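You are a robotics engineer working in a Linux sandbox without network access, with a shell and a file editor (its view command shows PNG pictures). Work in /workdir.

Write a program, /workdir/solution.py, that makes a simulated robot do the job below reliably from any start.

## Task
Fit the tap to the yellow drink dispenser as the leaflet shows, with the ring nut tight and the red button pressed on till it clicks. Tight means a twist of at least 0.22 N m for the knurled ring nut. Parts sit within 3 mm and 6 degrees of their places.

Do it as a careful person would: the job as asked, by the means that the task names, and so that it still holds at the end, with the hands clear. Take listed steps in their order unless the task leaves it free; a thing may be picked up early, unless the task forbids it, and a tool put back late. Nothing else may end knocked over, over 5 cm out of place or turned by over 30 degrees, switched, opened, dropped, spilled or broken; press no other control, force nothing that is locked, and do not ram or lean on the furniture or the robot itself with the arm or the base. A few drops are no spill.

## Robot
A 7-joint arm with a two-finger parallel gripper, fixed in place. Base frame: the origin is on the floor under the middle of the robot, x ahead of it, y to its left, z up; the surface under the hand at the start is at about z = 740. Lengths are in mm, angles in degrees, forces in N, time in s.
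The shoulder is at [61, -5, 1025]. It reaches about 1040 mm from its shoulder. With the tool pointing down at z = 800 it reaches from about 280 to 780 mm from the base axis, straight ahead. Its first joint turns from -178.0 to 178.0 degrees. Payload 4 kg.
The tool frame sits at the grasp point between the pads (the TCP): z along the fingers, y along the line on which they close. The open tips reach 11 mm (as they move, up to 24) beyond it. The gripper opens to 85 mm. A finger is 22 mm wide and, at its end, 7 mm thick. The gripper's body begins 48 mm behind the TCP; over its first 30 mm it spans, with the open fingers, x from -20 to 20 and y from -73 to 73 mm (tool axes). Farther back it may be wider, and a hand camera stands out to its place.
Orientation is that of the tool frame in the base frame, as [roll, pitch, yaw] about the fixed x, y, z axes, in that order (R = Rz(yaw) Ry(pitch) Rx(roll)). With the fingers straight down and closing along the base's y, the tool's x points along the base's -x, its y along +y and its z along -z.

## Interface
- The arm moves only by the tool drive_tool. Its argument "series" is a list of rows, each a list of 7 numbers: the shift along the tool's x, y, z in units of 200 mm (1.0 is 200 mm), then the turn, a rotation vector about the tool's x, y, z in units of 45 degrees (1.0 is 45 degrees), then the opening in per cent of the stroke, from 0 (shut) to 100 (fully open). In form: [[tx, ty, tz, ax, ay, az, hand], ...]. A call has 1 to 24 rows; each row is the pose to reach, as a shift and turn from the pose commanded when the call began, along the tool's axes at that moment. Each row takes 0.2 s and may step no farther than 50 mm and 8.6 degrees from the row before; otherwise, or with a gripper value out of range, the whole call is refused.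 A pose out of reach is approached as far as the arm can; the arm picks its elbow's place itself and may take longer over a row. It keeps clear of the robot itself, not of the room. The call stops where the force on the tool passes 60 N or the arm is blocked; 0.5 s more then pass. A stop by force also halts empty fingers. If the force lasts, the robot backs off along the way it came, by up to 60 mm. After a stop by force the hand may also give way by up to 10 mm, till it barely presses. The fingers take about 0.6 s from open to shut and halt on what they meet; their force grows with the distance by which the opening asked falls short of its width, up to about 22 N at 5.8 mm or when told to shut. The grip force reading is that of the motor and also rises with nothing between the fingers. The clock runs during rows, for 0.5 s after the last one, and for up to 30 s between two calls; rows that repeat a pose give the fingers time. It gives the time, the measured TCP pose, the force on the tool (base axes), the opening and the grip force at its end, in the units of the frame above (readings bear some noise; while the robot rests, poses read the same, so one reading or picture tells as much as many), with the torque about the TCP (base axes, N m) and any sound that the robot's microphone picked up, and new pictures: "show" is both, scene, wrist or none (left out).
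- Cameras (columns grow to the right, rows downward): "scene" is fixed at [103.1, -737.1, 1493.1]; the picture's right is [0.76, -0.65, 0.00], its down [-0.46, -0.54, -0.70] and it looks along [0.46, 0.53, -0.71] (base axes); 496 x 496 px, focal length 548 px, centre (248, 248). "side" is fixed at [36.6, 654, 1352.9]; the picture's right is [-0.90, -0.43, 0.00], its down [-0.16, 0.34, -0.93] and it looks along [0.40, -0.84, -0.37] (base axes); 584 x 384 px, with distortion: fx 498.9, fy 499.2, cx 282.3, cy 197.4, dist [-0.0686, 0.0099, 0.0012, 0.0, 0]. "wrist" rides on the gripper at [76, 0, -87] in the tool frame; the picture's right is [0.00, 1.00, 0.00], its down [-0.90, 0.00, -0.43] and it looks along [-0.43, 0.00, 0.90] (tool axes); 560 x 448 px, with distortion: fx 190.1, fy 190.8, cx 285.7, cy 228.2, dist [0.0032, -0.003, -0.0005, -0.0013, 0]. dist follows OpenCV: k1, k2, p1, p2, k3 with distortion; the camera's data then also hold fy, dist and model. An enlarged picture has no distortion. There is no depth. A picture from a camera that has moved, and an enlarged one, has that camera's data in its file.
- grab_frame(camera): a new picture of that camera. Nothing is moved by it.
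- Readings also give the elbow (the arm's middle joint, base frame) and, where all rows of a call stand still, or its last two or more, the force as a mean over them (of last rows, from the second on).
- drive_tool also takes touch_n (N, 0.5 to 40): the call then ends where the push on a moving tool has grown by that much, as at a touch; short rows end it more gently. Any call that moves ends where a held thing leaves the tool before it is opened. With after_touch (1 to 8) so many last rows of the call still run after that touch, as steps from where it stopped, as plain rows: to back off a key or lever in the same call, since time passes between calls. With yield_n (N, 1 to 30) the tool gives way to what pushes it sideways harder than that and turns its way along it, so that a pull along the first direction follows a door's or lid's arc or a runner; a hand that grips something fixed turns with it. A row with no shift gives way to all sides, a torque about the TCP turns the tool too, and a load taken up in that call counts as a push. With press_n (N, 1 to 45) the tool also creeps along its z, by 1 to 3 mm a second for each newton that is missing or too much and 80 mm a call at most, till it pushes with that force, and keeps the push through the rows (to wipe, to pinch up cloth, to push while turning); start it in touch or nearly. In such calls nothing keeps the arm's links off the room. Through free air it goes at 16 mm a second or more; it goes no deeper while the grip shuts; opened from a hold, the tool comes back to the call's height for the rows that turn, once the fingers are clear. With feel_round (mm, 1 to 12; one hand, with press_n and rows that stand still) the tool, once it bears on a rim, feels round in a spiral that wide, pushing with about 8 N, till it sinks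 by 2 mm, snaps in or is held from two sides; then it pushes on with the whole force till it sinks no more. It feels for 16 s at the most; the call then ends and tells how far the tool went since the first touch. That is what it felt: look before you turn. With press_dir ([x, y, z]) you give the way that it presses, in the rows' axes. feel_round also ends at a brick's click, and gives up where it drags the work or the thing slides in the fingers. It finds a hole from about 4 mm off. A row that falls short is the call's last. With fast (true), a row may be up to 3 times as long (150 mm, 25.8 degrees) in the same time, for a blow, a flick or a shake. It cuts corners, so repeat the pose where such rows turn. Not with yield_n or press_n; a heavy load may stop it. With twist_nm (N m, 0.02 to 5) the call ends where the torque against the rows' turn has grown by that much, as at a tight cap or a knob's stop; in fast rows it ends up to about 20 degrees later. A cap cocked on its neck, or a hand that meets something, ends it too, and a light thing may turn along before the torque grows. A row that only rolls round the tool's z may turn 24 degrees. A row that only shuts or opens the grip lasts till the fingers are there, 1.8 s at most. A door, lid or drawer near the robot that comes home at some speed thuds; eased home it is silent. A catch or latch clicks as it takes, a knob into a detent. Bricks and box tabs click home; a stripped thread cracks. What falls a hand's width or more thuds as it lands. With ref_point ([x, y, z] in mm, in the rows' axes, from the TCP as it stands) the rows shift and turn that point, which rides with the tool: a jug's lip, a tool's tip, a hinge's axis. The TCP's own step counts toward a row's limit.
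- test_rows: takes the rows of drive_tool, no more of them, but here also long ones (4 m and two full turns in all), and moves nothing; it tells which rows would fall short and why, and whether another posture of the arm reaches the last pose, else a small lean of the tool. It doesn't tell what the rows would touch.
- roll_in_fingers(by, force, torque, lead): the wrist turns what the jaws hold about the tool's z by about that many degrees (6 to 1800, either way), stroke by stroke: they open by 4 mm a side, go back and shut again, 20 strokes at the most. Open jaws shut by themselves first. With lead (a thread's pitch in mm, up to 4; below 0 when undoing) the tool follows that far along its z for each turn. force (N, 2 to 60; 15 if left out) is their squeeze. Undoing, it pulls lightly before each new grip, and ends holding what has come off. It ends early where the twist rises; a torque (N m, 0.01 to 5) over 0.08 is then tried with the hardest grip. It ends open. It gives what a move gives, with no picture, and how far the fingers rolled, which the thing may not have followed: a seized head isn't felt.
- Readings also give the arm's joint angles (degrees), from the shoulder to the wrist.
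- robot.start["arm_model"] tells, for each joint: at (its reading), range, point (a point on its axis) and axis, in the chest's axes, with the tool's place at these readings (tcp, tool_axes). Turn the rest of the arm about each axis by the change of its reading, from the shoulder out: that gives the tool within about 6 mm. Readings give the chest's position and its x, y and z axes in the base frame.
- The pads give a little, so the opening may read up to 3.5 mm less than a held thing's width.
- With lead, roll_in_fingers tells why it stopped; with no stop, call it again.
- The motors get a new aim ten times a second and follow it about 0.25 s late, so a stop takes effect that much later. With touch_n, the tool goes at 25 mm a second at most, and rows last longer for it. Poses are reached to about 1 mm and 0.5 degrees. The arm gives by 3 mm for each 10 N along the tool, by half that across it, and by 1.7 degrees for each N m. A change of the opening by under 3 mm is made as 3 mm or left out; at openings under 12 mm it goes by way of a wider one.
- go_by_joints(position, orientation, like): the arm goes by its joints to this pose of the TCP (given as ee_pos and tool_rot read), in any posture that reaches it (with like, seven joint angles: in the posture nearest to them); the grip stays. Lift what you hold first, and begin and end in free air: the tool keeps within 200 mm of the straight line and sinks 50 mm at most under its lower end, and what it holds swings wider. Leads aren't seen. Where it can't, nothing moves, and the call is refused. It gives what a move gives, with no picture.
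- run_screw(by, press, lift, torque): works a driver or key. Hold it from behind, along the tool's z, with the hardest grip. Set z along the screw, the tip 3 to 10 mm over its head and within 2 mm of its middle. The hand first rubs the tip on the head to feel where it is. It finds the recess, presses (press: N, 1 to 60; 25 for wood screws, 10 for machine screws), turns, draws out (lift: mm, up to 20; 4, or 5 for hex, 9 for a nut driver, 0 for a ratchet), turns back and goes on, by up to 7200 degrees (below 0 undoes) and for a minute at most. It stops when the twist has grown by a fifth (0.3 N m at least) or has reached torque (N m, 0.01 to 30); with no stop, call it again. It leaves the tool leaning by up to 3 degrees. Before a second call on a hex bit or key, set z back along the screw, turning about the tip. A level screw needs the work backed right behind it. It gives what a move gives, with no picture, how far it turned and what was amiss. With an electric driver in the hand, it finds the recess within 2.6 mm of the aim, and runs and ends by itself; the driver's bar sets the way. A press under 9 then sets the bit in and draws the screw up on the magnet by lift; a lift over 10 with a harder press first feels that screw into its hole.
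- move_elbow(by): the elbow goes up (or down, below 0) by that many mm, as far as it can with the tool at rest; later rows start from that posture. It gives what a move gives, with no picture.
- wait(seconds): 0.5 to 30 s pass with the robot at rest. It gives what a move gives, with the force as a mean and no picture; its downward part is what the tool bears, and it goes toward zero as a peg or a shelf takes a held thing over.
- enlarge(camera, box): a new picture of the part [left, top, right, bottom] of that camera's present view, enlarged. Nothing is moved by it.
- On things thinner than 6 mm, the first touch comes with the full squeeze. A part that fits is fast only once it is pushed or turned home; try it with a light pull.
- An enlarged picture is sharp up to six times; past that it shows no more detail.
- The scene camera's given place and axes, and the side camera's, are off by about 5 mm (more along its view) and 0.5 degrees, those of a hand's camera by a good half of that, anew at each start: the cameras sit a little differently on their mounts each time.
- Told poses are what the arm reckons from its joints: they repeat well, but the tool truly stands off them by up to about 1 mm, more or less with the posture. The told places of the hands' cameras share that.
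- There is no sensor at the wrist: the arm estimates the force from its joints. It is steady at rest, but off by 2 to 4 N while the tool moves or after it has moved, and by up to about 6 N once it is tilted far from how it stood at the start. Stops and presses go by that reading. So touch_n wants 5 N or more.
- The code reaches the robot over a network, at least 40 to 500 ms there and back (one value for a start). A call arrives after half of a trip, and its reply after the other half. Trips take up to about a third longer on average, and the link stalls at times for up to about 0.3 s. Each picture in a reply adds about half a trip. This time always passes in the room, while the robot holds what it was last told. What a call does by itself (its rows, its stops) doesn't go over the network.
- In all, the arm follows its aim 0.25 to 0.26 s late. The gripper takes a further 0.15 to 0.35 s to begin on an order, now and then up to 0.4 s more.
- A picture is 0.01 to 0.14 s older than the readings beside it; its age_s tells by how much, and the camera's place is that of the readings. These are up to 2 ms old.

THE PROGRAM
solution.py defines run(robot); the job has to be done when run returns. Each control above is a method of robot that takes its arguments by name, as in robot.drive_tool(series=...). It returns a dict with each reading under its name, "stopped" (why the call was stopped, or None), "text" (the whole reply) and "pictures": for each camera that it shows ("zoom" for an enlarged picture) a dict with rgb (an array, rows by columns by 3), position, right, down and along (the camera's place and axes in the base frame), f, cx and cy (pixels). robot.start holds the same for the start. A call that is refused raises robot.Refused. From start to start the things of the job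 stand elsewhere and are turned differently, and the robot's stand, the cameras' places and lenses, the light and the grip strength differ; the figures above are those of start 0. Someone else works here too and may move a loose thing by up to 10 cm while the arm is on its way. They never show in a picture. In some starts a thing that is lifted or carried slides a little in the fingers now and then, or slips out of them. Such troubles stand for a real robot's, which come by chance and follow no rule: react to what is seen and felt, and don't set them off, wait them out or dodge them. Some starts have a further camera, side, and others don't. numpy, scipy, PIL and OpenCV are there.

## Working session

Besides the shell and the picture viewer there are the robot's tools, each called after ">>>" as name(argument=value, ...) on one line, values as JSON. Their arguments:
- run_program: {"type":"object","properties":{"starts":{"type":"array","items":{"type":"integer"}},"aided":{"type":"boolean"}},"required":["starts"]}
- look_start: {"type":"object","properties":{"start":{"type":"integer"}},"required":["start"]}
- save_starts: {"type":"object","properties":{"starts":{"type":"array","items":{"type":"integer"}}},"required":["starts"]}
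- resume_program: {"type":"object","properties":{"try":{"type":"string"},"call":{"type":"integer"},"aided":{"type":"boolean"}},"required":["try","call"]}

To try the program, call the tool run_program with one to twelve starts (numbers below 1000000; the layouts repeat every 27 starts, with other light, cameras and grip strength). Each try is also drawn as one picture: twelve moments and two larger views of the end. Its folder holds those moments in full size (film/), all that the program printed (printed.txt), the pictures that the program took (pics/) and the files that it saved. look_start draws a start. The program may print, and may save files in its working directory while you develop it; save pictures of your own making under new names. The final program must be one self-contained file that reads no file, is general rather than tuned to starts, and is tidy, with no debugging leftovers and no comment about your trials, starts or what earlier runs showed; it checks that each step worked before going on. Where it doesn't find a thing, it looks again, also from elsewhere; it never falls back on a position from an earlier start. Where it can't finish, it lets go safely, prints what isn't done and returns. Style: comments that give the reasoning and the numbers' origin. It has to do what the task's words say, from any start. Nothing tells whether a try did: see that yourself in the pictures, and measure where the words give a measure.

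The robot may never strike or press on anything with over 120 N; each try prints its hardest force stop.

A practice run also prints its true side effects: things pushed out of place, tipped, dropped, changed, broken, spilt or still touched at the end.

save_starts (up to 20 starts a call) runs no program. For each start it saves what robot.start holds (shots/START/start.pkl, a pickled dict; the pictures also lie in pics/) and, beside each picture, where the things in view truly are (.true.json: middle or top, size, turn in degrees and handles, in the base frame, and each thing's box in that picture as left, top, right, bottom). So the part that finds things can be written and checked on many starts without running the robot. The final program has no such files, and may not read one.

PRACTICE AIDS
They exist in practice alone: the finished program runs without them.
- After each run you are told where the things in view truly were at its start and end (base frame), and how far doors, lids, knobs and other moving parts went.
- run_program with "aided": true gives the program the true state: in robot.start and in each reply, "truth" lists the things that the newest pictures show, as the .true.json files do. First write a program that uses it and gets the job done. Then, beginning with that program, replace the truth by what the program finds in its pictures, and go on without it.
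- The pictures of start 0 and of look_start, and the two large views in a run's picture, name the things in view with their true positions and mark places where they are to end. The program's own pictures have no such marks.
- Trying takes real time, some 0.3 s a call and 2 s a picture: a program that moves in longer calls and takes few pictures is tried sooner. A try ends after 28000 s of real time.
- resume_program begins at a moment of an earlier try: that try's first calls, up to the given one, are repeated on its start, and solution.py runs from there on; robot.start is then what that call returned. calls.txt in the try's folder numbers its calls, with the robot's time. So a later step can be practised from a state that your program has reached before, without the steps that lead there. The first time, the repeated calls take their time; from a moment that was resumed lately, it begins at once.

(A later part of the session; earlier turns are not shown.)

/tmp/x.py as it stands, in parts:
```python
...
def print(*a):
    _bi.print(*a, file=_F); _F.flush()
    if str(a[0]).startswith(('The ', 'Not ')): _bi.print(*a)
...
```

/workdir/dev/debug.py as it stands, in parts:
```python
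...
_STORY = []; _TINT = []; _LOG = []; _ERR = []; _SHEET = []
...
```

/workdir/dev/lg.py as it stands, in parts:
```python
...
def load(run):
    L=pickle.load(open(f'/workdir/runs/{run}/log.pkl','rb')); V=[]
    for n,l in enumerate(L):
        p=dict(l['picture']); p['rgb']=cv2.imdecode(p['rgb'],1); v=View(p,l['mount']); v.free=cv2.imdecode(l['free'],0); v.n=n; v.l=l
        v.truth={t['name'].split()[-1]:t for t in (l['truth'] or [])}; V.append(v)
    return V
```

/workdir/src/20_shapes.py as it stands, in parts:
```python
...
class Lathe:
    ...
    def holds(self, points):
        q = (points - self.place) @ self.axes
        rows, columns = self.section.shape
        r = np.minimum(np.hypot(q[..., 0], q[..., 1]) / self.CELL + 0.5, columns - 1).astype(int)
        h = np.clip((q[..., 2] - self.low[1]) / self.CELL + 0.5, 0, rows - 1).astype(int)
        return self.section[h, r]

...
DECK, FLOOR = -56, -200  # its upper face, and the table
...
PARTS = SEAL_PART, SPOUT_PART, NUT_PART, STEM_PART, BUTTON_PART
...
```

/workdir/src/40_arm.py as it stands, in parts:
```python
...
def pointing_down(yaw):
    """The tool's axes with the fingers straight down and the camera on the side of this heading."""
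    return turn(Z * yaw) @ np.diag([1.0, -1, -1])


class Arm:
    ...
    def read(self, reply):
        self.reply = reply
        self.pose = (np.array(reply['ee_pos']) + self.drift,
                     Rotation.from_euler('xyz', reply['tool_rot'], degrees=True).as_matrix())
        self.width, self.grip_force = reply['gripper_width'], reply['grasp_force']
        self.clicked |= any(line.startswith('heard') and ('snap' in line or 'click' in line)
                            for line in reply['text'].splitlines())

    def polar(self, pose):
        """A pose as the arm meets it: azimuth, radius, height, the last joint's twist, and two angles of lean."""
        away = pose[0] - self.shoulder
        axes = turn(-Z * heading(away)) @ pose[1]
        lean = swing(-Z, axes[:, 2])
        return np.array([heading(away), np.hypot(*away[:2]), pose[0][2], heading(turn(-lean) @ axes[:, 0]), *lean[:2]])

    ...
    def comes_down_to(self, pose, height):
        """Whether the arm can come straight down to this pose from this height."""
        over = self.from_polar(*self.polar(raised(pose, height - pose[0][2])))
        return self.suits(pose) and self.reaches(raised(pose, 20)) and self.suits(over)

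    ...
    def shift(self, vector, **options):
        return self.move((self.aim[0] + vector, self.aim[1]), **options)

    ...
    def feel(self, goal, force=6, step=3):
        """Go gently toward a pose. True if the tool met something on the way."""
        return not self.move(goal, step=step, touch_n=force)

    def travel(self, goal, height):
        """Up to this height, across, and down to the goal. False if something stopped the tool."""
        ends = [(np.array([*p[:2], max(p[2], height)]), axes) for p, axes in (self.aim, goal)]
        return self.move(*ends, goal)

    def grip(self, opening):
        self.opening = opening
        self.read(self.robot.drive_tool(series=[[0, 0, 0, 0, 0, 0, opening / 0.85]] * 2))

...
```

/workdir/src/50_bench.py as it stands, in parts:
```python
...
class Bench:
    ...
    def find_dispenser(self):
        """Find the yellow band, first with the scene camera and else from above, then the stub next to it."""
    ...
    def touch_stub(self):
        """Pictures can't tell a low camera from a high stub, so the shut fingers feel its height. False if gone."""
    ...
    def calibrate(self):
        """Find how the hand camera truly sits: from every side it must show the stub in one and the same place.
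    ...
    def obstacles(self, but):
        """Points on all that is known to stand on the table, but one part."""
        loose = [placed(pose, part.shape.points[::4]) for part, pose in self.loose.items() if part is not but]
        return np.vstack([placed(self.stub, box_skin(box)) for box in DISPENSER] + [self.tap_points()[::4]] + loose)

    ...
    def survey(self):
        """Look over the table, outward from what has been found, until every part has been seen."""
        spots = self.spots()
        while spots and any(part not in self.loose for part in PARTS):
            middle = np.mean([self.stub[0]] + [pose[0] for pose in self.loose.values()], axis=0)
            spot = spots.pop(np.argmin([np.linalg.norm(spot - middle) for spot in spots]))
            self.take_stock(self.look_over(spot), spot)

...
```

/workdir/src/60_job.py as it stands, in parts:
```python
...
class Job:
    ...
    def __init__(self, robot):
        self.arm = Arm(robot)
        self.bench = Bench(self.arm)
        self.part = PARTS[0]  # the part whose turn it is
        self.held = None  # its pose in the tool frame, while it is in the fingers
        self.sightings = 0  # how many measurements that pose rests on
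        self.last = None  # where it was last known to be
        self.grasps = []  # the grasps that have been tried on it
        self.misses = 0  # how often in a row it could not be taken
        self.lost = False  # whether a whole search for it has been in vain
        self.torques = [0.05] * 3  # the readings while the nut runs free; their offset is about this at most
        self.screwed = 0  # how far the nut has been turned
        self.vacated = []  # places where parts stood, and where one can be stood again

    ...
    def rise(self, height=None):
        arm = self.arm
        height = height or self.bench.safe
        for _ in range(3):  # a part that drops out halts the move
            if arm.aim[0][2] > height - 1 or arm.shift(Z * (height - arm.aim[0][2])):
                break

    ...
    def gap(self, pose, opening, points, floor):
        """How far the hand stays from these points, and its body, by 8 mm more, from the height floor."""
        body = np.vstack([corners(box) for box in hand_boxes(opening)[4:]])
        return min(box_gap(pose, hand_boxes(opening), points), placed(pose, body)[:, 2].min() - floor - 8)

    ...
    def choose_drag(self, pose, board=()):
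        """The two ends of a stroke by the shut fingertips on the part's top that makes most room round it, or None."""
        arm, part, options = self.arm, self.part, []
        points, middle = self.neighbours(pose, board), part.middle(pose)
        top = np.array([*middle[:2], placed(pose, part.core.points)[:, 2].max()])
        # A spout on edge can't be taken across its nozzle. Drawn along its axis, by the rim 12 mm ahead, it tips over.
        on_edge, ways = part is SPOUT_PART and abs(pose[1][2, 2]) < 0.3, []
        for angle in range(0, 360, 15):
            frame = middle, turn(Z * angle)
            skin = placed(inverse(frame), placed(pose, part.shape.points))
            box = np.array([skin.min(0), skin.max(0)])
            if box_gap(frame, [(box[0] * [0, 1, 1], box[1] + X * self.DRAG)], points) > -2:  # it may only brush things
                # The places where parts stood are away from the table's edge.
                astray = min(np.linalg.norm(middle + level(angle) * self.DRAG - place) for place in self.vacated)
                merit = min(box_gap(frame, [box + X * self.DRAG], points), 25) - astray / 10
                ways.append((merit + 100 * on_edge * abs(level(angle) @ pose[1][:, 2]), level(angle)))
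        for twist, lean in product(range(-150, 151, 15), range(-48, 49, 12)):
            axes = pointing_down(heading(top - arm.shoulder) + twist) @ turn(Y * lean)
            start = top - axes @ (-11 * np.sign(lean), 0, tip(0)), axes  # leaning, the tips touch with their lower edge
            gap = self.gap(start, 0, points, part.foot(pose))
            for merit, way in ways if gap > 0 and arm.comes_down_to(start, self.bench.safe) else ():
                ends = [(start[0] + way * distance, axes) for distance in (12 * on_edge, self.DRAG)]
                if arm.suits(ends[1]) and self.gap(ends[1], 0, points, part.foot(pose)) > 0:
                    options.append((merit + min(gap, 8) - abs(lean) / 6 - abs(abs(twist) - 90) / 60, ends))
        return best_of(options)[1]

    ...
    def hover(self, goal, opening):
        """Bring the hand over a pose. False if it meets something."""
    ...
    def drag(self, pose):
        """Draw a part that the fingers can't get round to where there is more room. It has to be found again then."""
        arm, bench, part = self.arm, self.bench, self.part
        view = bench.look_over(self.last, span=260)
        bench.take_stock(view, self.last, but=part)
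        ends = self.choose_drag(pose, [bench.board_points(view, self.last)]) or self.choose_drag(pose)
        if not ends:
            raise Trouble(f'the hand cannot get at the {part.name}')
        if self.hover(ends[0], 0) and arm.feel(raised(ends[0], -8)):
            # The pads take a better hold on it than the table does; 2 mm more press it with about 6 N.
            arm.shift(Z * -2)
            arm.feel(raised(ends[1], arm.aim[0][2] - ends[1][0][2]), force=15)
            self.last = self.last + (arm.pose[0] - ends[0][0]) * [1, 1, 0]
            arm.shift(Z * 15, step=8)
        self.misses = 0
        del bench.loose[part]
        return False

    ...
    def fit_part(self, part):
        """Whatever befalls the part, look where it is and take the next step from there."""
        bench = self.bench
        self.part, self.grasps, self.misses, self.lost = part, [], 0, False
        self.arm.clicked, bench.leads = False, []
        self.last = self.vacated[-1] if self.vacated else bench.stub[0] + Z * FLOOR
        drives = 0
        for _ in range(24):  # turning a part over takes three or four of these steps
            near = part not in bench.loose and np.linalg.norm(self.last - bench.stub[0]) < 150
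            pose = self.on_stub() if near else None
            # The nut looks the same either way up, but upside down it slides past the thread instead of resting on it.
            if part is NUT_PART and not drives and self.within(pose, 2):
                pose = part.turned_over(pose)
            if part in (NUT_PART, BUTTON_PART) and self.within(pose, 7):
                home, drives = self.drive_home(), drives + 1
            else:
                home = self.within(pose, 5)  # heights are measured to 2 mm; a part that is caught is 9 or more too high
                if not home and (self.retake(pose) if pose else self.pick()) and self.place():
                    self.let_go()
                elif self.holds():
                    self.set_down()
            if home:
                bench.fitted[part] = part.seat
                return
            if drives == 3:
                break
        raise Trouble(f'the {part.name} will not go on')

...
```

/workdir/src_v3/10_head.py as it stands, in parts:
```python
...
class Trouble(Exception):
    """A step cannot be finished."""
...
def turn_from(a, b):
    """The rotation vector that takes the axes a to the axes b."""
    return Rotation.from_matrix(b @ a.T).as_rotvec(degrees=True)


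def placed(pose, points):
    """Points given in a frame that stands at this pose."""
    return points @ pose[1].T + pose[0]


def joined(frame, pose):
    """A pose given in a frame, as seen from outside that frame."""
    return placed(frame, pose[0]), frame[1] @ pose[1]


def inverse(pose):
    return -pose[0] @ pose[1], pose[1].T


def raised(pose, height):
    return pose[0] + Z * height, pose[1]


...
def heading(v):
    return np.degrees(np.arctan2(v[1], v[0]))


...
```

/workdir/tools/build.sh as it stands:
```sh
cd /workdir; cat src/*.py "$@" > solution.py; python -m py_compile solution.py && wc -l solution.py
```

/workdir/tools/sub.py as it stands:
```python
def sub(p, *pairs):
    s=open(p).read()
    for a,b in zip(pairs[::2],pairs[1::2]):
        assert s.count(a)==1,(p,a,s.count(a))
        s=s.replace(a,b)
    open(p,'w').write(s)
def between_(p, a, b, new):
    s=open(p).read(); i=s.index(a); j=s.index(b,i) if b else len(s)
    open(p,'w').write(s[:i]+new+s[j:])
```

View /workdir/pics/s121.png

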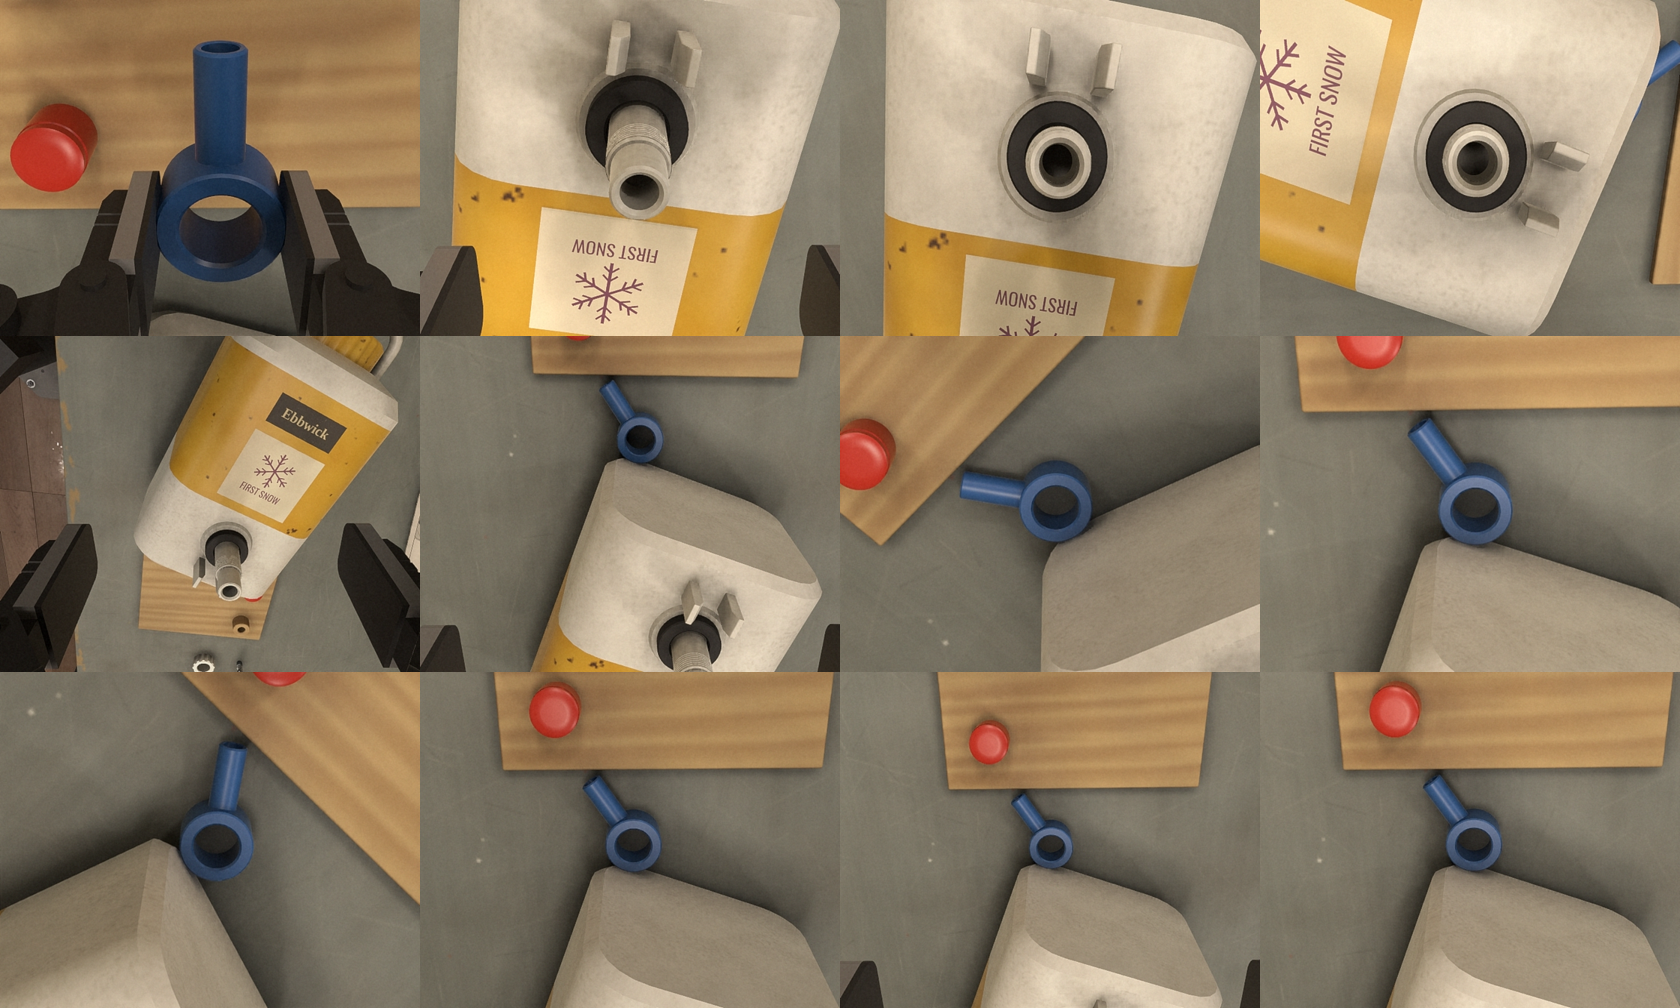

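```bash
cd /workdir; cat > dev/resume.py <<'EOF'

_ON = globals().get('_ON', 1)
_ready = Job.get_ready
def _ready2(self):
    b = self.bench
    self.arm.opening = 85; self.rise(); 
    for p in PARTS[:_ON]: b.fitted[p] = p.seat
    b.find_dispenser(); assert b.touch_stub() and b.calibrate()
    for p in PARTS[:_ON]: b.loose[p] = (np.array([0, 0, 0.]), np.eye(3))
    b.survey()
    for p in PARTS[:_ON]: del b.loose[p]
    self.vacated = [np.array(v, float) for v in _VAC]
Job.get_ready = _ready2
_fp = Job.fit_part
def _fp2(self, part):
    if part in self.bench.fitted: return
    if PARTS.index(part) > _ON + globals().get('_MORE', 0): raise Trouble('enough')
    _fp(self, part)
Job.fit_part = _fp2
_dr = Job.drag; _N = [0]
def _dr2(self, pose):
    _N[0] += 1
    if _N[0] > globals().get('_DRAGS', 6): raise Trouble('enough drags')
    return _dr(self, pose)
Job.drag = _dr2
EOF
(echo; echo "_VAC=[(95,-444,748),(130,-492,748)]; _DRAGS=2"; cat dev/resume.py dev/debug.py) > /tmp/x.py; sh tools/build.sh /tmp/x.py
```

```text
1689 solution.py
```

>>> resume_program(try="036_start121", call=103, aided=true)

```text
start 121: the program crashed; ended at 208 s after 0 calls; force stops 0; side effects: none; picture: runs/038_start121/film.png
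truly, at the start (base frame, mm): drink dispenser middle [328.0, -333.0, 840.0], turned -156.0 degrees; tap seal middle [95.0, -444.0, 752.0], turned -136.0 degrees; tap spout middle [121.0, -502.0, 758.0], turned -136.0 degrees; valve stem middle [62.0, -665.0, 760.0], turned -135.0 degrees; knurled ring nut middle [18.0, -625.0, 747.0], turned 124.0 degrees; tap button middle [180.0, -532.0, 759.0], turned -136.0 degrees; tap parts board middle [111.0, -515.0, 752.0], turned -136.0 degrees
truly, at the end (base frame, mm): drink dispenser middle [328.0, -333.0, 840.0], turned -156.0 degrees; tap seal middle [250.0, -368.0, 891.0], turned 58.0 degrees; tap spout middle [205.0, -459.0, 750.0], turned -102.0 degrees; valve stem middle [62.0, -665.0, 760.0], turned -135.0 degrees; knurled ring nut middle [18.0, -625.0, 747.0], turned 124.0 degrees; tap button middle [180.0, -532.0, 759.0], turned -136.0 degrees; dispenser leaflet middle [471.0, -653.0, 873.0], turned -126.0 degrees; tap parts board middle [111.0, -515.0, 752.0], turned -136.0 degrees
Traceback (most recent call last):
  File "solution.py", line 1680, in run
    t = _time.time(); r = _Robot(robot)
                          ~~~~~~^^^^^^^
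  File "solution.py", line 1622, in __init__
    def __init__(s, r): s.r = r; s.start = r.start; s.Refused = r.Refused; s.calls = 0; s.last_truth = None; s.t = 0; s.due = None; s.rng = np.random.default_rng(int(abs(r.start['pictures']['scene']['position'][0]) * 1000))
                                                                                                                                                                          ~~~~~~~~~~~~~~~~~~~^^^^^^^^^
KeyError: 'scene'
```

```bash
cd /workdir; cat > dev/restart.py <<'EOF'

_run3 = run
def run(robot):
    s = dict(robot.start); s.update(robot.drive_tool(series=[[0] * 6 + [100]] * 2, show='both'))
    s.setdefault('arm_model', dict(point=[_SH]))
    robot.start = s
    _run3(robot)
EOF
python - <<'EOF'
import pickle,glob
print(glob.glob('/workdir/shots/*')[:30])
for k in (13,):
    try:
        s=pickle.load(open(f'/workdir/shots/{k}/start.pkl','rb')); print(s['arm_model']['point'][0], s['chest position'])
    except Exception as e: print(e)
EOF
(echo; echo "_VAC=[(95,-444,748),(130,-492,748)]; _DRAGS=2; _SH=[61,-5,0]"; cat dev/resume.py dev/debug.py dev/restart.py) > /tmp/x.py; sh tools/build.sh /tmp/x.py
```

```text
['/workdir/shots/3', '/workdir/shots/8', '/workdir/shots/5', '/workdir/shots/9', '/workdir/shots/2', '/workdir/shots/11', '/workdir/shots/13', '/workdir/shots/6', '/workdir/shots/7', '/workdir/shots/0', '/workdir/shots/10', '/workdir/shots/12', '/workdir/shots/4', '/workdir/shots/1']
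[60.0, 0.0, -128.4] [0.2, 0.0, 1024.9]
1696 solution.py
```

>>> resume_program(try="036_start121", call=103, aided=true)

```text
start 121: the program ran to its end; ended at 491 s after 80 calls; force stops 0; side effects: none; picture: runs/039_start121/film.png
truly, at the start (base frame, mm): drink dispenser middle [328.0, -333.0, 840.0], turned -156.0 degrees; tap seal middle [95.0, -444.0, 752.0], turned -136.0 degrees; tap spout middle [121.0, -502.0, 758.0], turned -136.0 degrees; valve stem middle [62.0, -665.0, 760.0], turned -135.0 degrees; knurled ring nut middle [18.0, -625.0, 747.0], turned 124.0 degrees; tap button middle [180.0, -532.0, 759.0], turned -136.0 degrees; tap parts board middle [111.0, -515.0, 752.0], turned -136.0 degrees
truly, at the end (base frame, mm): drink dispenser middle [328.0, -333.0, 840.0], turned -156.0 degrees; tap seal middle [250.0, -368.0, 891.0], turned 58.0 degrees; tap spout middle [205.0, -459.0, 750.0], turned -102.0 degrees; valve stem middle [62.0, -665.0, 760.0], turned -135.0 degrees; knurled ring nut middle [18.0, -625.0, 747.0], turned 124.0 degrees; tap button middle [180.0, -532.0, 759.0], turned -136.0 degrees; tap parts board middle [111.0, -515.0, 752.0], turned -136.0 degrees; dispenser leaflet middle [471.0, -653.0, 873.0], turned -126.0 degrees
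Not finished: enough drags. Still to be fitted: spout, ring nut, valve stem, button.
| drag! pick! drag! pick!
END real 213 s, 79 calls, 29 looks
```

```bash
cd /workdir; n=$(grep -n "> fit_part spout" runs/039_start121/trace.txt | cut -d: -f1); sed -n "$n,\$p" runs/039_start121/trace.txt | cut -c1-260
```

```text
  > fit_part spout seal #40
  > pick spout #40
  > search spout  #40
  > confirm spout  #40
      #41 drive 10 292.3 [137.6, -443.2, 1039.2] [-179.8, 0.4, 178.0] F [0.7, -1.0, 0.7] Tz 0.03 w 85.1 0.1 j7 -97.1
      #43 drive 14 296.2 [205.6, -516.3, 1039.2] [-179.8, 0.1, -92.1] F [0.2, 1.3, 0.1] Tz -0.01 w 85.1 0.1 j7 -19.7
    spot [17, 18] spout 0.82@0[ 207 -446  750]
  < confirm True [ 207.11 -445.74  739.83] axis [0. 0. 1.]
  < search True [ 207.11 -445.74  739.83] axis [0. 0. 1.]
  > choose_grasp spout #44
  < choose_grasp None
  > drag spout #44
      #45 drive 9 304.6 [156.2, -493.4, 1039.9] [-179.9, -0.1, -137.0] F [1.1, -1.0, 1.5] Tz -0.02 w 85.1 0.0 j7 -56.6
    spot [19] button 0.89@0[ 179 -532  759]
  > choose_drag spout #46
  < choose_drag [ 197.23 -449.02  784.  ] [ 168.95 -420.73  784.  ] [91.27 47.99  1.06]
  > hover spout #46
      #47 drive 20 313.3 [195.8, -451.4, 1028.1] [-172.9, -45.5, 7.4] F [0.9, -1.8, 0.2] Tz 0.12 w 0.0 27.4 j7 100.2
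      #48 drive 3 314.7 [197.5, -448.8, 1028.2] [179.8, -47.9, 18.2] F [0.3, -0.2, -0.4] Tz 0.01 w 0.0 27.4 j7 107.3
      #49 drive 20 321.7 [198.6, -449.1, 870.5] [179.9, -47.9, 18.1] F [-0.1, 0.8, 2.0] Tz -0.04 w 0.0 27.3 j7 116.3
      #50 drive 5 323.9 [198.8, -449.5, 839.0] [179.9, -47.9, 18.2] F [0.8, -0.3, 1.0] Tz 0.21 w 0.0 27.2 j7 117.9
  < hover True
      #51 drive 20 328.6 [198.4, -449.3, 779.8] [179.8, -47.9, 18.2] F [0.0, -0.5, 1.2] Tz 0.15 w 0.0 27.7 j7 121.0
      #52 drive 2 329.8 [198.4, -449.3, 776.5] [179.8, -47.9, 18.2] F [0.4, -1.1, 0.9] Tz 0.2 w 0.0 27.2 j7 121.1
  < drag False
  < pick False
  > pick spout #52
  > search spout  #52
      #53 drive 20 334.6 [169.6, -480.2, 1035.7] [-165.7, 3.3, -90.1] F [0.5, 0.8, -0.2] Tz -0.03 w 85.1 0.1 j7 -5.4
      #54 drive 8 336.9 [157.2, -493.8, 1040.7] [-179.8, -0.1, -137.0] F [1.4, -1.5, 0.6] Tz -0.13 w 85.1 0.0 j7 -56.4
    spot [20] spout 0.85@0[ 207 -446  750] 0.76@20[ 208 -445  757] 0.63@40[ 208 -447  766]
  > confirm spout  #55
      #56 drive 9 359.0 [138.4, -443.4, 1040.3] [-179.8, 0.3, 177.7] F [1.6, 0.7, 0.6] Tz 0.03 w 85.1 0.1 j7 -97.9
      #58 drive 9 362.0 [156.9, -493.7, 1040.5] [-179.7, 0.0, -137.0] F [1.9, 0.0, 0.6] Tz -0.07 w 85.1 0.1 j7 -56.1
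      #60 drive 9 364.9 [205.2, -516.2, 1039.8] [-179.9, 0.1, -92.0] F [0.9, 0.4, 0.7] Tz 0.05 w 85.1 0.1 j7 -19.8
    spot [21, 22, 23] spout 0.80@0[ 207 -446  750] 0.68@1[ 207 -446  751] 0.57@16[ 209 -444  751]
  < confirm True [ 207.23 -445.91  739.83] axis [0. 0. 1.]
  < search True [ 207.23 -445.91  739.83] axis [0. 0. 1.]
  > choose_grasp spout #61
  < choose_grasp None
  > drag spout #61
      #62 drive 9 397.9 [156.7, -493.7, 1040.0] [-179.7, 0.0, -137.1] F [0.2, 0.5, -0.2] Tz 0.03 w 85.1 0.0 j7 -56.7
    spot [24] button 0.89@0[ 179 -532  759]
  > choose_drag spout #63
  < choose_drag [ 197.36 -449.19  784.  ] [ 169.07 -420.91  784.  ] [91.27 47.99  1.06]
  > hover spout #63
      #64 drive 20 405.9 [195.8, -451.1, 1028.5] [-172.9, -45.3, 7.4] F [0.1, -1.2, -0.1] Tz 0.18 w 0.0 27.4 j7 100.0
      #65 drive 3 407.3 [198.0, -449.4, 1027.5] [179.6, -48.0, 18.4] F [0.2, -0.4, 0.3] Tz 0.0 w 0.0 27.7 j7 107.4
      #66 drive 20 414.3 [198.8, -449.5, 870.3] [179.6, -48.0, 18.4] F [1.1, -1.1, -0.6] Tz 0.24 w 0.0 27.2 j7 117.4
      #67 drive 5 416.5 [198.5, -449.2, 838.8] [179.6, -48.0, 18.4] F [0.7, -1.5, -0.8] Tz 0.29 w 0.0 27.2 j7 119.1
  < hover True
      #68 drive 20 421.2 [198.7, -449.0, 778.9] [179.6, -48.0, 18.4] F [0.5, -0.8, 0.3] Tz 0.25 w 0.0 27.6 j7 122.2
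      #69 drive 2 422.4 [198.7, -448.9, 776.2] [179.6, -48.0, 18.4] F [0.1, -1.2, 0.8] Tz 0.19 w 0.0 27.4 j7 122.3
  < drag False
  < pick False
  > pick spout #69
  > search spout  #69
      #70 drive 20 427.2 [169.9, -480.5, 1036.3] [-165.7, 3.6, -89.9] F [0.6, 0.4, 0.2] Tz -0.03 w 85.1 0.1 j7 -4.8
      #71 drive 8 429.6 [157.1, -493.6, 1040.2] [-179.8, 0.0, -137.0] F [1.4, 0.5, 0.7] Tz -0.04 w 85.1 0.1 j7 -56.4
    spot [25] spout 0.85@0[ 207 -446  750] 0.76@20[ 208 -445  757] 0.60@40[ 208 -448  766]
  > confirm spout  #72
      #73 drive 9 453.8 [137.4, -443.6, 1040.2] [-179.9, 0.1, 177.9] F [1.5, 0.2, 0.1] Tz -0.07 w 85.1 0.0 j7 -97.8
      #75 drive 9 456.7 [156.1, -493.7, 1039.8] [-180.0, 0.0, -137.0] F [1.1, 1.2, 0.9] Tz 0.0 w 85.1 0.1 j7 -56.4
      #77 drive 9 459.7 [205.1, -516.3, 1039.9] [-179.9, 0.1, -92.3] F [-0.1, 0.4, 0.8] Tz 0.04 w 85.1 0.0 j7 -20.3
    spot [26, 27, 28] spout 0.81@0[ 207 -446  750] 0.68@0[ 207 -446  751] 0.57@16[ 209 -444  751]
  < confirm True [ 207.3  -445.78  739.83] axis [0. 0. 1.]
  < search True [ 207.3  -445.78  739.83] axis [0. 0. 1.]
  > choose_grasp spout #78
  < choose_grasp None
  > drag spout #78
Not finished: enough drags. Still to be fitted: spout, ring nut, valve stem, button.
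  > withdraw spout #78
      #79 drive 2 491.2 [204.8, -515.9, 1068.6] [-179.9, 0.0, -92.3] F [0.3, 0.7, 0.1] Tz -0.04 w 85.1 0.1 j7 -20.0
  < withdraw None
```

```bash
cd /workdir; python - <<'EOF'
exec(open('tools/sub.py').read())
sub('src/60_job.py',
'''        if self.hover(ends[0], 0) and arm.feel(raised(ends[0], -8)):
            # The pads take a better hold on it than the table does; 2 mm more press it with about 6 N.
            arm.shift(Z * -2)
''','''        self.drags.append(ends[1])
        if self.hover(ends[0], 0):
            # Leaning fingertips may dip into a ring's hole without a touch, and hook it. On its top, the pads take
            # a better hold than the table does; 2 mm more press it with about 6 N.
            height = np.ptp(placed(pose, part.core.points)[:, 2])
            if arm.feel(raised(ends[0], 2.5 - height)):
                arm.shift(Z * -2)
''',
'''                    options.append((merit + min(gap, 8) - abs(lean) / 6 - abs(abs(twist) - 90) / 60, ends))
''','''                    # A stroke to where an earlier one went is made differently, since that one came to nothing.
                    repeats = sum(1 + (np.linalg.norm(turn_from(other, axes)) < 25)
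                                  for place, other in self.drags if np.linalg.norm(place - ends[1][0]) < 20)
                    cost = abs(lean) / 6 + abs(abs(twist) - 90) / 60 + 6 * repeats
                    options.append((merit + min(gap, 8) - cost, ends))
''',
'''        self.grasps = []  # the grasps that have been tried on it
''','''        self.grasps = []  # the grasps that have been tried on it
        self.drags = []  # the tool's poses at the ends of the strokes that were to draw it out of a tight spot
''',
'''        self.part, self.grasps, self.misses, self.lost = part, [], 0, False
''','''        self.part, self.grasps, self.drags, self.misses, self.lost = part, [], [], 0, False
''')
EOF
sed -n '/def drag/,/return False/p' src/60_job.py
(echo; echo "_VAC=[(95,-444,748),(130,-492,748)]; _DRAGS=5; _SH=[60,0,0]"; cat dev/resume.py dev/debug.py dev/restart.py) > /tmp/x.py; sh tools/build.sh /tmp/x.py
```

```text
    def drag(self, pose):
        """Draw a part that the fingers can't get round to where there is more room. It has to be found again then."""
        arm, bench, part = self.arm, self.bench, self.part
        view = bench.look_over(self.last, span=260)
        bench.take_stock(view, self.last, but=part)
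        ends = self.choose_drag(pose, [bench.board_points(view, self.last)]) or self.choose_drag(pose)
        if not ends:
            raise Trouble(f'the hand cannot get at the {part.name}')
        self.drags.append(ends[1])
        if self.hover(ends[0], 0):
            # Leaning fingertips may dip into a ring's hole without a touch, and hook it. On its top, the pads take
            # a better hold than the table does; 2 mm more press it with about 6 N.
            height = np.ptp(placed(pose, part.core.points)[:, 2])
            if arm.feel(raised(ends[0], 2.5 - height)):
                arm.shift(Z * -2)
            arm.feel(raised(ends[1], arm.aim[0][2] - ends[1][0][2]), force=15)
            self.last = self.last + (arm.pose[0] - ends[0][0]) * [1, 1, 0]
            arm.shift(Z * 15, step=8)
        self.misses = 0
        del bench.loose[part]
        return False
1705 solution.py
```

>>> resume_program(try="036_start121", call=103, aided=true)

```text
start 121: the program ran to its end; ended at 465 s after 98 calls; force stops 0; side effects: none; picture: runs/040_start121/film.png
truly, at the start (base frame, mm): drink dispenser middle [328.0, -333.0, 840.0], turned -156.0 degrees; tap seal middle [95.0, -444.0, 752.0], turned -136.0 degrees; tap spout middle [121.0, -502.0, 758.0], turned -136.0 degrees; valve stem middle [62.0, -665.0, 760.0], turned -135.0 degrees; knurled ring nut middle [18.0, -625.0, 747.0], turned 124.0 degrees; tap button middle [180.0, -532.0, 759.0], turned -136.0 degrees; tap parts board middle [111.0, -515.0, 752.0], turned -136.0 degrees
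truly, at the end (base frame, mm): drink dispenser middle [328.0, -333.0, 840.0], turned -156.0 degrees; tap seal middle [250.0, -368.0, 891.0], turned 58.0 degrees; tap spout middle [238.0, -373.0, 905.0], turned -160.0 degrees; valve stem middle [62.0, -665.0, 760.0], turned -135.0 degrees; knurled ring nut middle [18.0, -625.0, 747.0], turned 124.0 degrees; tap button middle [180.0, -532.0, 759.0], turned -136.0 degrees; dispenser leaflet middle [471.0, -653.0, 873.0], turned -126.0 degrees; tap parts board middle [111.0, -515.0, 752.0], turned -136.0 degrees
Not finished: enough. Still to be fitted: ring nut, valve stem, button.
| drag! pick! ok
END real 159 s, 97 calls, 32 looks
```

```bash
cd /workdir; cat > dev/walltest.py <<'EOF'

_place0 = Job.place; _walled = set(); _rng = np.random.default_rng()
def _place1(self):
    if self.part in _walled: return _place0(self)
    _walled.add(self.part)
    arm, b = self.arm, self.bench
    for _ in range(100):
        side = _rng.integers(3); d = _rng.uniform(20, 32)
        p = (52 + d, _rng.uniform(-70, 70)) if side == 0 else (_rng.uniform(-70, 50), (72 + d) * (-1) ** side)
        at = placed(b.stub, np.array([*p, DECK + 25]))
        axes = pointing_down(heading(at - arm.shoulder) + _rng.uniform(-120, 120))
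        goal = at - joined((np.zeros(3), axes), self.held)[0], axes
        if arm.comes_down_to(goal, b.safe) and self.gap(goal, 70, b.obstacles(self.part), 700) > 3 and arm.polar(goal)[1] < 600: break
    else: return _place0(self)
    arm.travel(goal, b.safe); arm.grip(self.part.width + 14); arm.grip(self.part.squeeze); self.holds()
    T = [t for c in ('scene', 'wrist') for t in arm.robot.r.grab_frame(camera=c).get('truth', []) if t['name'].split()[-1] == self.part.name.split()[-1]]
    _STORY.append('WALL(%s)' % (T and '%s t%s' % ([int(c) for c in placed(inverse(b.stub), np.array(T[0]['centre']))], T[0]['tilt']))); print('  DROP', _STORY[-1])
    return False
Job.place = _place1
EOF
sh tools/build.sh dev/walltest.py dev/debug.py
```

```text
1690 solution.py
```

>>> run_program(starts=[135,136,137,138,141,143,147,148], aided=true)

```text
start 135: the program ran to its end; ended at 2445 s after 362 calls; force stops 0; side effects: none; picture: runs/041_start135/film.png
truly, at the start (base frame, mm): drink dispenser middle [531.0, -186.0, 840.0], turned -47.0 degrees; tap seal middle [434.0, -384.0, 752.0], turned 113.0 degrees; tap spout middle [493.0, -424.0, 758.0], turned -90.0 degrees; valve stem middle [438.0, -568.0, 760.0], turned -109.0 degrees; knurled ring nut middle [496.0, -561.0, 747.0], turned 153.0 degrees; tap button middle [555.0, -402.0, 759.0], turned -90.0 degrees; tap parts board middle [495.0, -440.0, 752.0], turned -90.0 degrees
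truly, at the end (base frame, mm): drink dispenser middle [538.0, -134.0, 840.0], turned -47.0 degrees; tap seal middle [595.0, -197.0, 891.0], turned -60.0 degrees; tap spout middle [511.0, -222.0, 754.0], turned -44.0 degrees; valve stem middle [438.0, -568.0, 760.0], turned -109.0 degrees; knurled ring nut middle [496.0, -561.0, 747.0], turned 153.0 degrees; tap button middle [555.0, -402.0, 759.0], turned -90.0 degrees
Not finished: the spout is not to be seen. Still to be fitted: spout, ring nut, valve stem, button.
pick WALL([25, -107, -196] t180) place! on_stub! ok pick WALL([-37, -79, -186] t80) place! on_stub! pick! on_stub!
END real 4910 s, 358 calls, 130 looks

start 136: the program ran to its end; ended at 1889 s after 713 calls; force stops 0; side effects: none; picture: runs/041_start136/film.png
truly, at the start (base frame, mm): drink dispenser middle [287.0, -403.0, 840.0], turned 119.0 degrees; tap seal middle [100.0, -521.0, 752.0], turned -133.0 degrees; tap spout middle [129.0, -578.0, 758.0], turned -133.0 degrees; valve stem middle [-25.0, -644.0, 760.0], turned -115.0 degrees; knurled ring nut middle [26.0, -706.0, 747.0], turned -168.0 degrees; tap button middle [167.0, -611.0, 759.0], turned 141.0 degrees
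truly, at the end (base frame, mm): drink dispenser middle [359.0, -345.0, 840.0], turned 118.0 degrees; tap seal middle [319.0, -270.0, 891.0], turned 68.0 degrees; tap spout middle [312.0, -258.0, 905.0], turned 118.0 degrees; valve stem middle [319.0, -270.0, 930.0], turned 174.0 degrees; knurled ring nut middle [319.0, -270.0, 922.0], turned 111.0 degrees; tap button middle [319.0, -270.0, 944.0], turned -85.0 degrees
truly, parts that move: brown mailer left front ear turns from 90 (shut) to 0 (open) degrees: -0 at the start, -0 to -0 on the way, -0 at the end; brown mailer right front ear turns from 90 (shut) to 0 (open) degrees: -0 at the start, -0 to -0 on the way, -0 at the end; brown mailer front wall turns from 90 (shut) to 0 (open) degrees: 0 at the start, 0 to 0 on the way, 0 at the end
The tap is fitted.
pick WALL([-37, 159, -196] t0) place! ok pick WALL([-67, 107, -190] t0) place! on_stub! ok pick WALL([-274, 452, -193] t0) place! pick place! ok pick WALL([77, -28, -180] t0) place! on_stub! pick! pick place! set_down ok pick WALL([-48, -101, -189] t0) place! on_stub! ok
END real 3245 s, 703 calls, 176 looks

start 137: the program ran to its end; ended at 1523 s after 596 calls; force stops 0; side effects: none; picture: runs/041_start137/film.png
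truly, at the start (base frame, mm): drink dispenser middle [521.0, -163.0, 840.0], turned -80.0 degrees; tap seal middle [433.0, -402.0, 752.0], turned -90.0 degrees; tap spout middle [493.0, -424.0, 758.0], turned -90.0 degrees; valve stem middle [520.0, -545.0, 760.0], turned -39.0 degrees; knurled ring nut middle [453.0, -513.0, 755.0], turned 94.0 degrees; tap button middle [564.0, -435.0, 759.0], turned 8.0 degrees; tap parts board middle [495.0, -440.0, 752.0], turned -90.0 degrees; dispenser leaflet middle [794.0, -205.0, 873.0], turned -83.0 degrees
truly, at the end (base frame, mm): drink dispenser middle [527.0, -162.0, 840.0], turned -84.0 degrees; tap seal middle [537.0, -247.0, 891.0], turned -139.0 degrees; tap spout middle [538.0, -261.0, 905.0], turned -84.0 degrees; valve stem middle [537.0, -247.0, 930.0], turned -7.0 degrees; knurled ring nut middle [536.0, -246.0, 922.0], turned 136.0 degrees; tap button middle [537.0, -247.0, 945.0], turned -68.0 degrees; dispenser leaflet middle [794.0, -205.0, 873.0], turned -83.0 degrees; tap parts board middle [495.0, -440.0, 752.0], turned -90.0 degrees
truly, parts that move: brown mailer front wall turns from 90 (shut) to 0 (open) degrees: 0 at the start, 0 to 0 on the way, 0 at the end; brown mailer left front ear turns from 90 (shut) to 0 (open) degrees: -0 at the start, -0 to -0 on the way, -0 at the end
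The tap is fitted.
pick WALL([-50, -96, -195] t0) place! on_stub! ok pick WALL([85, -44, -186] t6) place! on_stub! pick place! set_down ok pick WALL([19, -97, -192] t0) place! on_stub! ok pick WALL([25, -103, -179] t0) place! on_stub! ok pick WALL([78, -28, -188] t0) place! on_stub! ok
END real 2825 s, 586 calls, 149 looks

start 138: the program ran to its end; ended at 972 s after 279 calls; force stops 0; side effects: none; picture: runs/041_start138/film.png
truly, at the start (base frame, mm): drink dispenser middle [345.0, -409.0, 840.0], turned -133.0 degrees; tap seal middle [105.0, -617.0, 752.0], turned -133.0 degrees; tap spout middle [184.0, -576.0, 758.0], turned 38.0 degrees; valve stem middle [31.0, -719.0, 760.0], turned 68.0 degrees; knurled ring nut middle [87.0, -752.0, 747.0], turned 36.0 degrees; tap button middle [214.0, -641.0, 759.0], turned -135.0 degrees
truly, at the end (base frame, mm): drink dispenser middle [342.0, -342.0, 840.0], turned -133.0 degrees; tap seal middle [284.0, -404.0, 891.0], turned -93.0 degrees; tap spout middle [274.0, -414.0, 905.0], turned -134.0 degrees; valve stem middle [31.0, -719.0, 760.0], turned 68.0 degrees; knurled ring nut middle [248.0, -290.0, 747.0], turned 171.0 degrees; tap button middle [214.0, -641.0, 759.0], turned -135.0 degrees
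truly, parts that move: brown mailer front wall turns from 90 (shut) to 0 (open) degrees: 0 at the start, 0 to 0 on the way, 0 at the end; brown mailer right inner wall turns from 90 (shut) to 0 (open) degrees: 0 at the start, 0 to 0 on the way, 0 at the end; brown mailer right front ear turns from 90 (shut) to 0 (open) degrees: -0 at the start, -0 to -0 on the way, -0 at the end; brown mailer right outer wall turns from 90 (shut) to 0 (open) degrees: -0 at the start, -0 to -0 on the way, -0 at the end; brown mailer left front ear turns from 90 (shut) to 0 (open) degrees: -0 at the start, -0 to -0 on the way, -0 at the end; brown mailer left outer wall turns from 90 (shut) to 0 (open) degrees: -0 at the start, -0 to -0 on the way, -0 at the end; brown mailer left inner wall turns from 90 (shut) to 0 (open) degrees: 0 at the start, 0 to 0 on the way, 0 at the end
Not finished: the hand cannot get at the ring nut. Still to be fitted: ring nut, valve stem, button.
pick WALL([79, -3, -196] t0) place! on_stub! ok pick WALL([230, -81, -190] t180) place! on_stub! ok pick WALL([-57, -103, -193] t180) place! on_stub!
END real 2316 s, 273 calls, 92 looks

start 141: the program ran to its end; ended at 266 s after 83 calls; force stops 0; side effects: none; picture: runs/041_start141/film.png
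truly, at the start (base frame, mm): drink dispenser middle [526.0, -170.0, 840.0], turned -128.0 degrees; tap seal middle [394.0, -383.0, 752.0], turned -88.0 degrees; tap spout middle [455.0, -403.0, 758.0], turned -88.0 degrees; valve stem middle [419.0, -547.0, 760.0], turned -129.0 degrees; knurled ring nut middle [489.0, -552.0, 747.0], turned 100.0 degrees; tap button middle [514.0, -414.0, 759.0], turned 77.0 degrees
truly, at the end (base frame, mm): drink dispenser middle [526.0, -170.0, 840.0], turned -128.0 degrees; tap seal middle [407.0, -166.0, 744.0], turned 138.0 degrees; tap spout middle [455.0, -403.0, 758.0], turned -88.0 degrees; valve stem middle [419.0, -547.0, 760.0], turned -129.0 degrees; knurled ring nut middle [489.0, -552.0, 747.0], turned 100.0 degrees; tap button middle [514.0, -415.0, 759.0], turned 77.0 degrees; tap parts board middle [458.0, -419.0, 752.0], turned -88.0 degrees
Not finished: the hand cannot get at the seal. Still to be fitted: seal, spout, ring nut, valve stem, button.
pick WALL([-14, -96, -195] t0) place! on_stub!
END real 654 s, 81 calls, 30 looks

start 143: the program ran to its end; ended at 2391 s after 338 calls; force stops 0; side effects: tap spout is still touched; picture: runs/041_start143/film.png
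truly, at the start (base frame, mm): drink dispenser middle [334.0, -447.0, 840.0], turned 147.0 degrees; tap seal middle [134.0, -555.0, 752.0], turned -139.0 degrees; tap spout middle [157.0, -615.0, 758.0], turned -139.0 degrees; valve stem middle [5.0, -676.0, 760.0], turned -32.0 degrees; knurled ring nut middle [44.0, -724.0, 747.0], turned 147.0 degrees; tap button middle [214.0, -647.0, 759.0], turned -139.0 degrees
truly, at the end (base frame, mm): drink dispenser middle [334.0, -447.0, 840.0], turned 147.0 degrees; tap seal middle [262.0, -400.0, 891.0], turned -109.0 degrees; tap spout middle [64.0, -108.0, 150.0], turned 55.0 degrees; valve stem middle [5.0, -676.0, 760.0], turned -32.0 degrees; knurled ring nut middle [44.0, -724.0, 747.0], turned 147.0 degrees; tap button middle [214.0, -647.0, 759.0], turned -139.0 degrees
truly, parts that move: brown mailer front wall turns from 90 (shut) to 0 (open) degrees: 0 at the start, 0 to 0 on the way, 0 at the end; brown mailer right front ear turns from 90 (shut) to 0 (open) degrees: -0 at the start, -0 to -0 on the way, -0 at the end; brown mailer left front ear turns from 90 (shut) to 0 (open) degrees: -0 at the start, -0 to -0 on the way, -0 at the end
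Not finished: the spout is not to be seen. Still to be fitted: spout, ring nut, valve stem, button.
pick WALL([-17, -99, -196] t0) place! on_stub! ok pick WALL([326, -134, -790] t0) place! on_stub! pick! on_stub!
END real 5096 s, 334 calls, 121 looks

start 147: the program ran to its end; ended at 3505 s after 542 calls; force stops 0; side effects: tap spout is still touched; picture: runs/041_start147/film.png
truly, at the start (base frame, mm): drink dispenser middle [371.0, -460.0, 840.0], turned 122.0 degrees; tap seal middle [213.0, -540.0, 752.0], turned 106.0 degrees; tap spout middle [164.0, -603.0, 758.0], turned 88.0 degrees; valve stem middle [230.0, -694.0, 768.0], turned -135.0 degrees; knurled ring nut middle [148.0, -732.0, 747.0], turned 174.0 degrees; tap button middle [285.0, -641.0, 759.0], turned -135.0 degrees
truly, at the end (base frame, mm): drink dispenser middle [371.0, -460.0, 840.0], turned 122.0 degrees; tap seal middle [289.0, -308.0, 744.0], turned 179.0 degrees; tap spout middle [206.0, -536.0, 1052.0], turned 169.0 degrees; valve stem middle [235.0, -691.0, 768.0], turned -135.0 degrees; knurled ring nut middle [148.0, -732.0, 747.0], turned 174.0 degrees; tap button middle [294.0, -638.0, 759.0], turned -135.0 degrees; tap parts board middle [221.0, -624.0, 752.0], turned -135.0 degrees
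Not finished: there is no room to set the seal down. Still to be fitted: seal, spout, ring nut, valve stem, button.
The hand could not be cleared: there is no room to set the seal down.
pick WALL([87, -9, -196] t180) place! on_stub! pick! pick! pick! pick! pick! pick! pick! pick! pick! pick! pick! pick! pick! pick! set_down pick!
END real 5935 s, 540 calls, 212 looks

start 148: the program ran to its end; ended at 2485 s after 355 calls; force stops 0; side effects: tap spout on the floor; picture: runs/041_start148/film.png
truly, at the start (base frame, mm): drink dispenser middle [328.0, -333.0, 840.0], turned -156.0 degrees; tap seal middle [95.0, -444.0, 752.0], turned -136.0 degrees; tap spout middle [121.0, -502.0, 758.0], turned -136.0 degrees; valve stem middle [62.0, -665.0, 760.0], turned -135.0 degrees; knurled ring nut middle [18.0, -625.0, 747.0], turned 124.0 degrees; tap button middle [180.0, -532.0, 759.0], turned -136.0 degrees; tap parts board middle [111.0, -515.0, 752.0], turned -136.0 degrees
truly, at the end (base frame, mm): drink dispenser middle [327.0, -332.0, 840.0], turned -157.0 degrees; tap seal middle [249.0, -365.0, 891.0], turned -79.0 degrees; tap spout middle [280.0, -65.0, 10.0], turned 77.0 degrees; valve stem middle [62.0, -665.0, 760.0], turned -135.0 degrees; knurled ring nut middle [18.0, -625.0, 747.0], turned 124.0 degrees; tap button middle [180.0, -532.0, 759.0], turned -136.0 degrees
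Not finished: the spout is not to be seen. Still to be fitted: spout, ring nut, valve stem, button.
pick! pick WALL([-4, 90, -196] t180) place! on_stub! ok pick WALL([-144, -263, -930] t180) place! on_stub! pick! on_stub!
END real 5011 s, 351 calls, 128 looks
```

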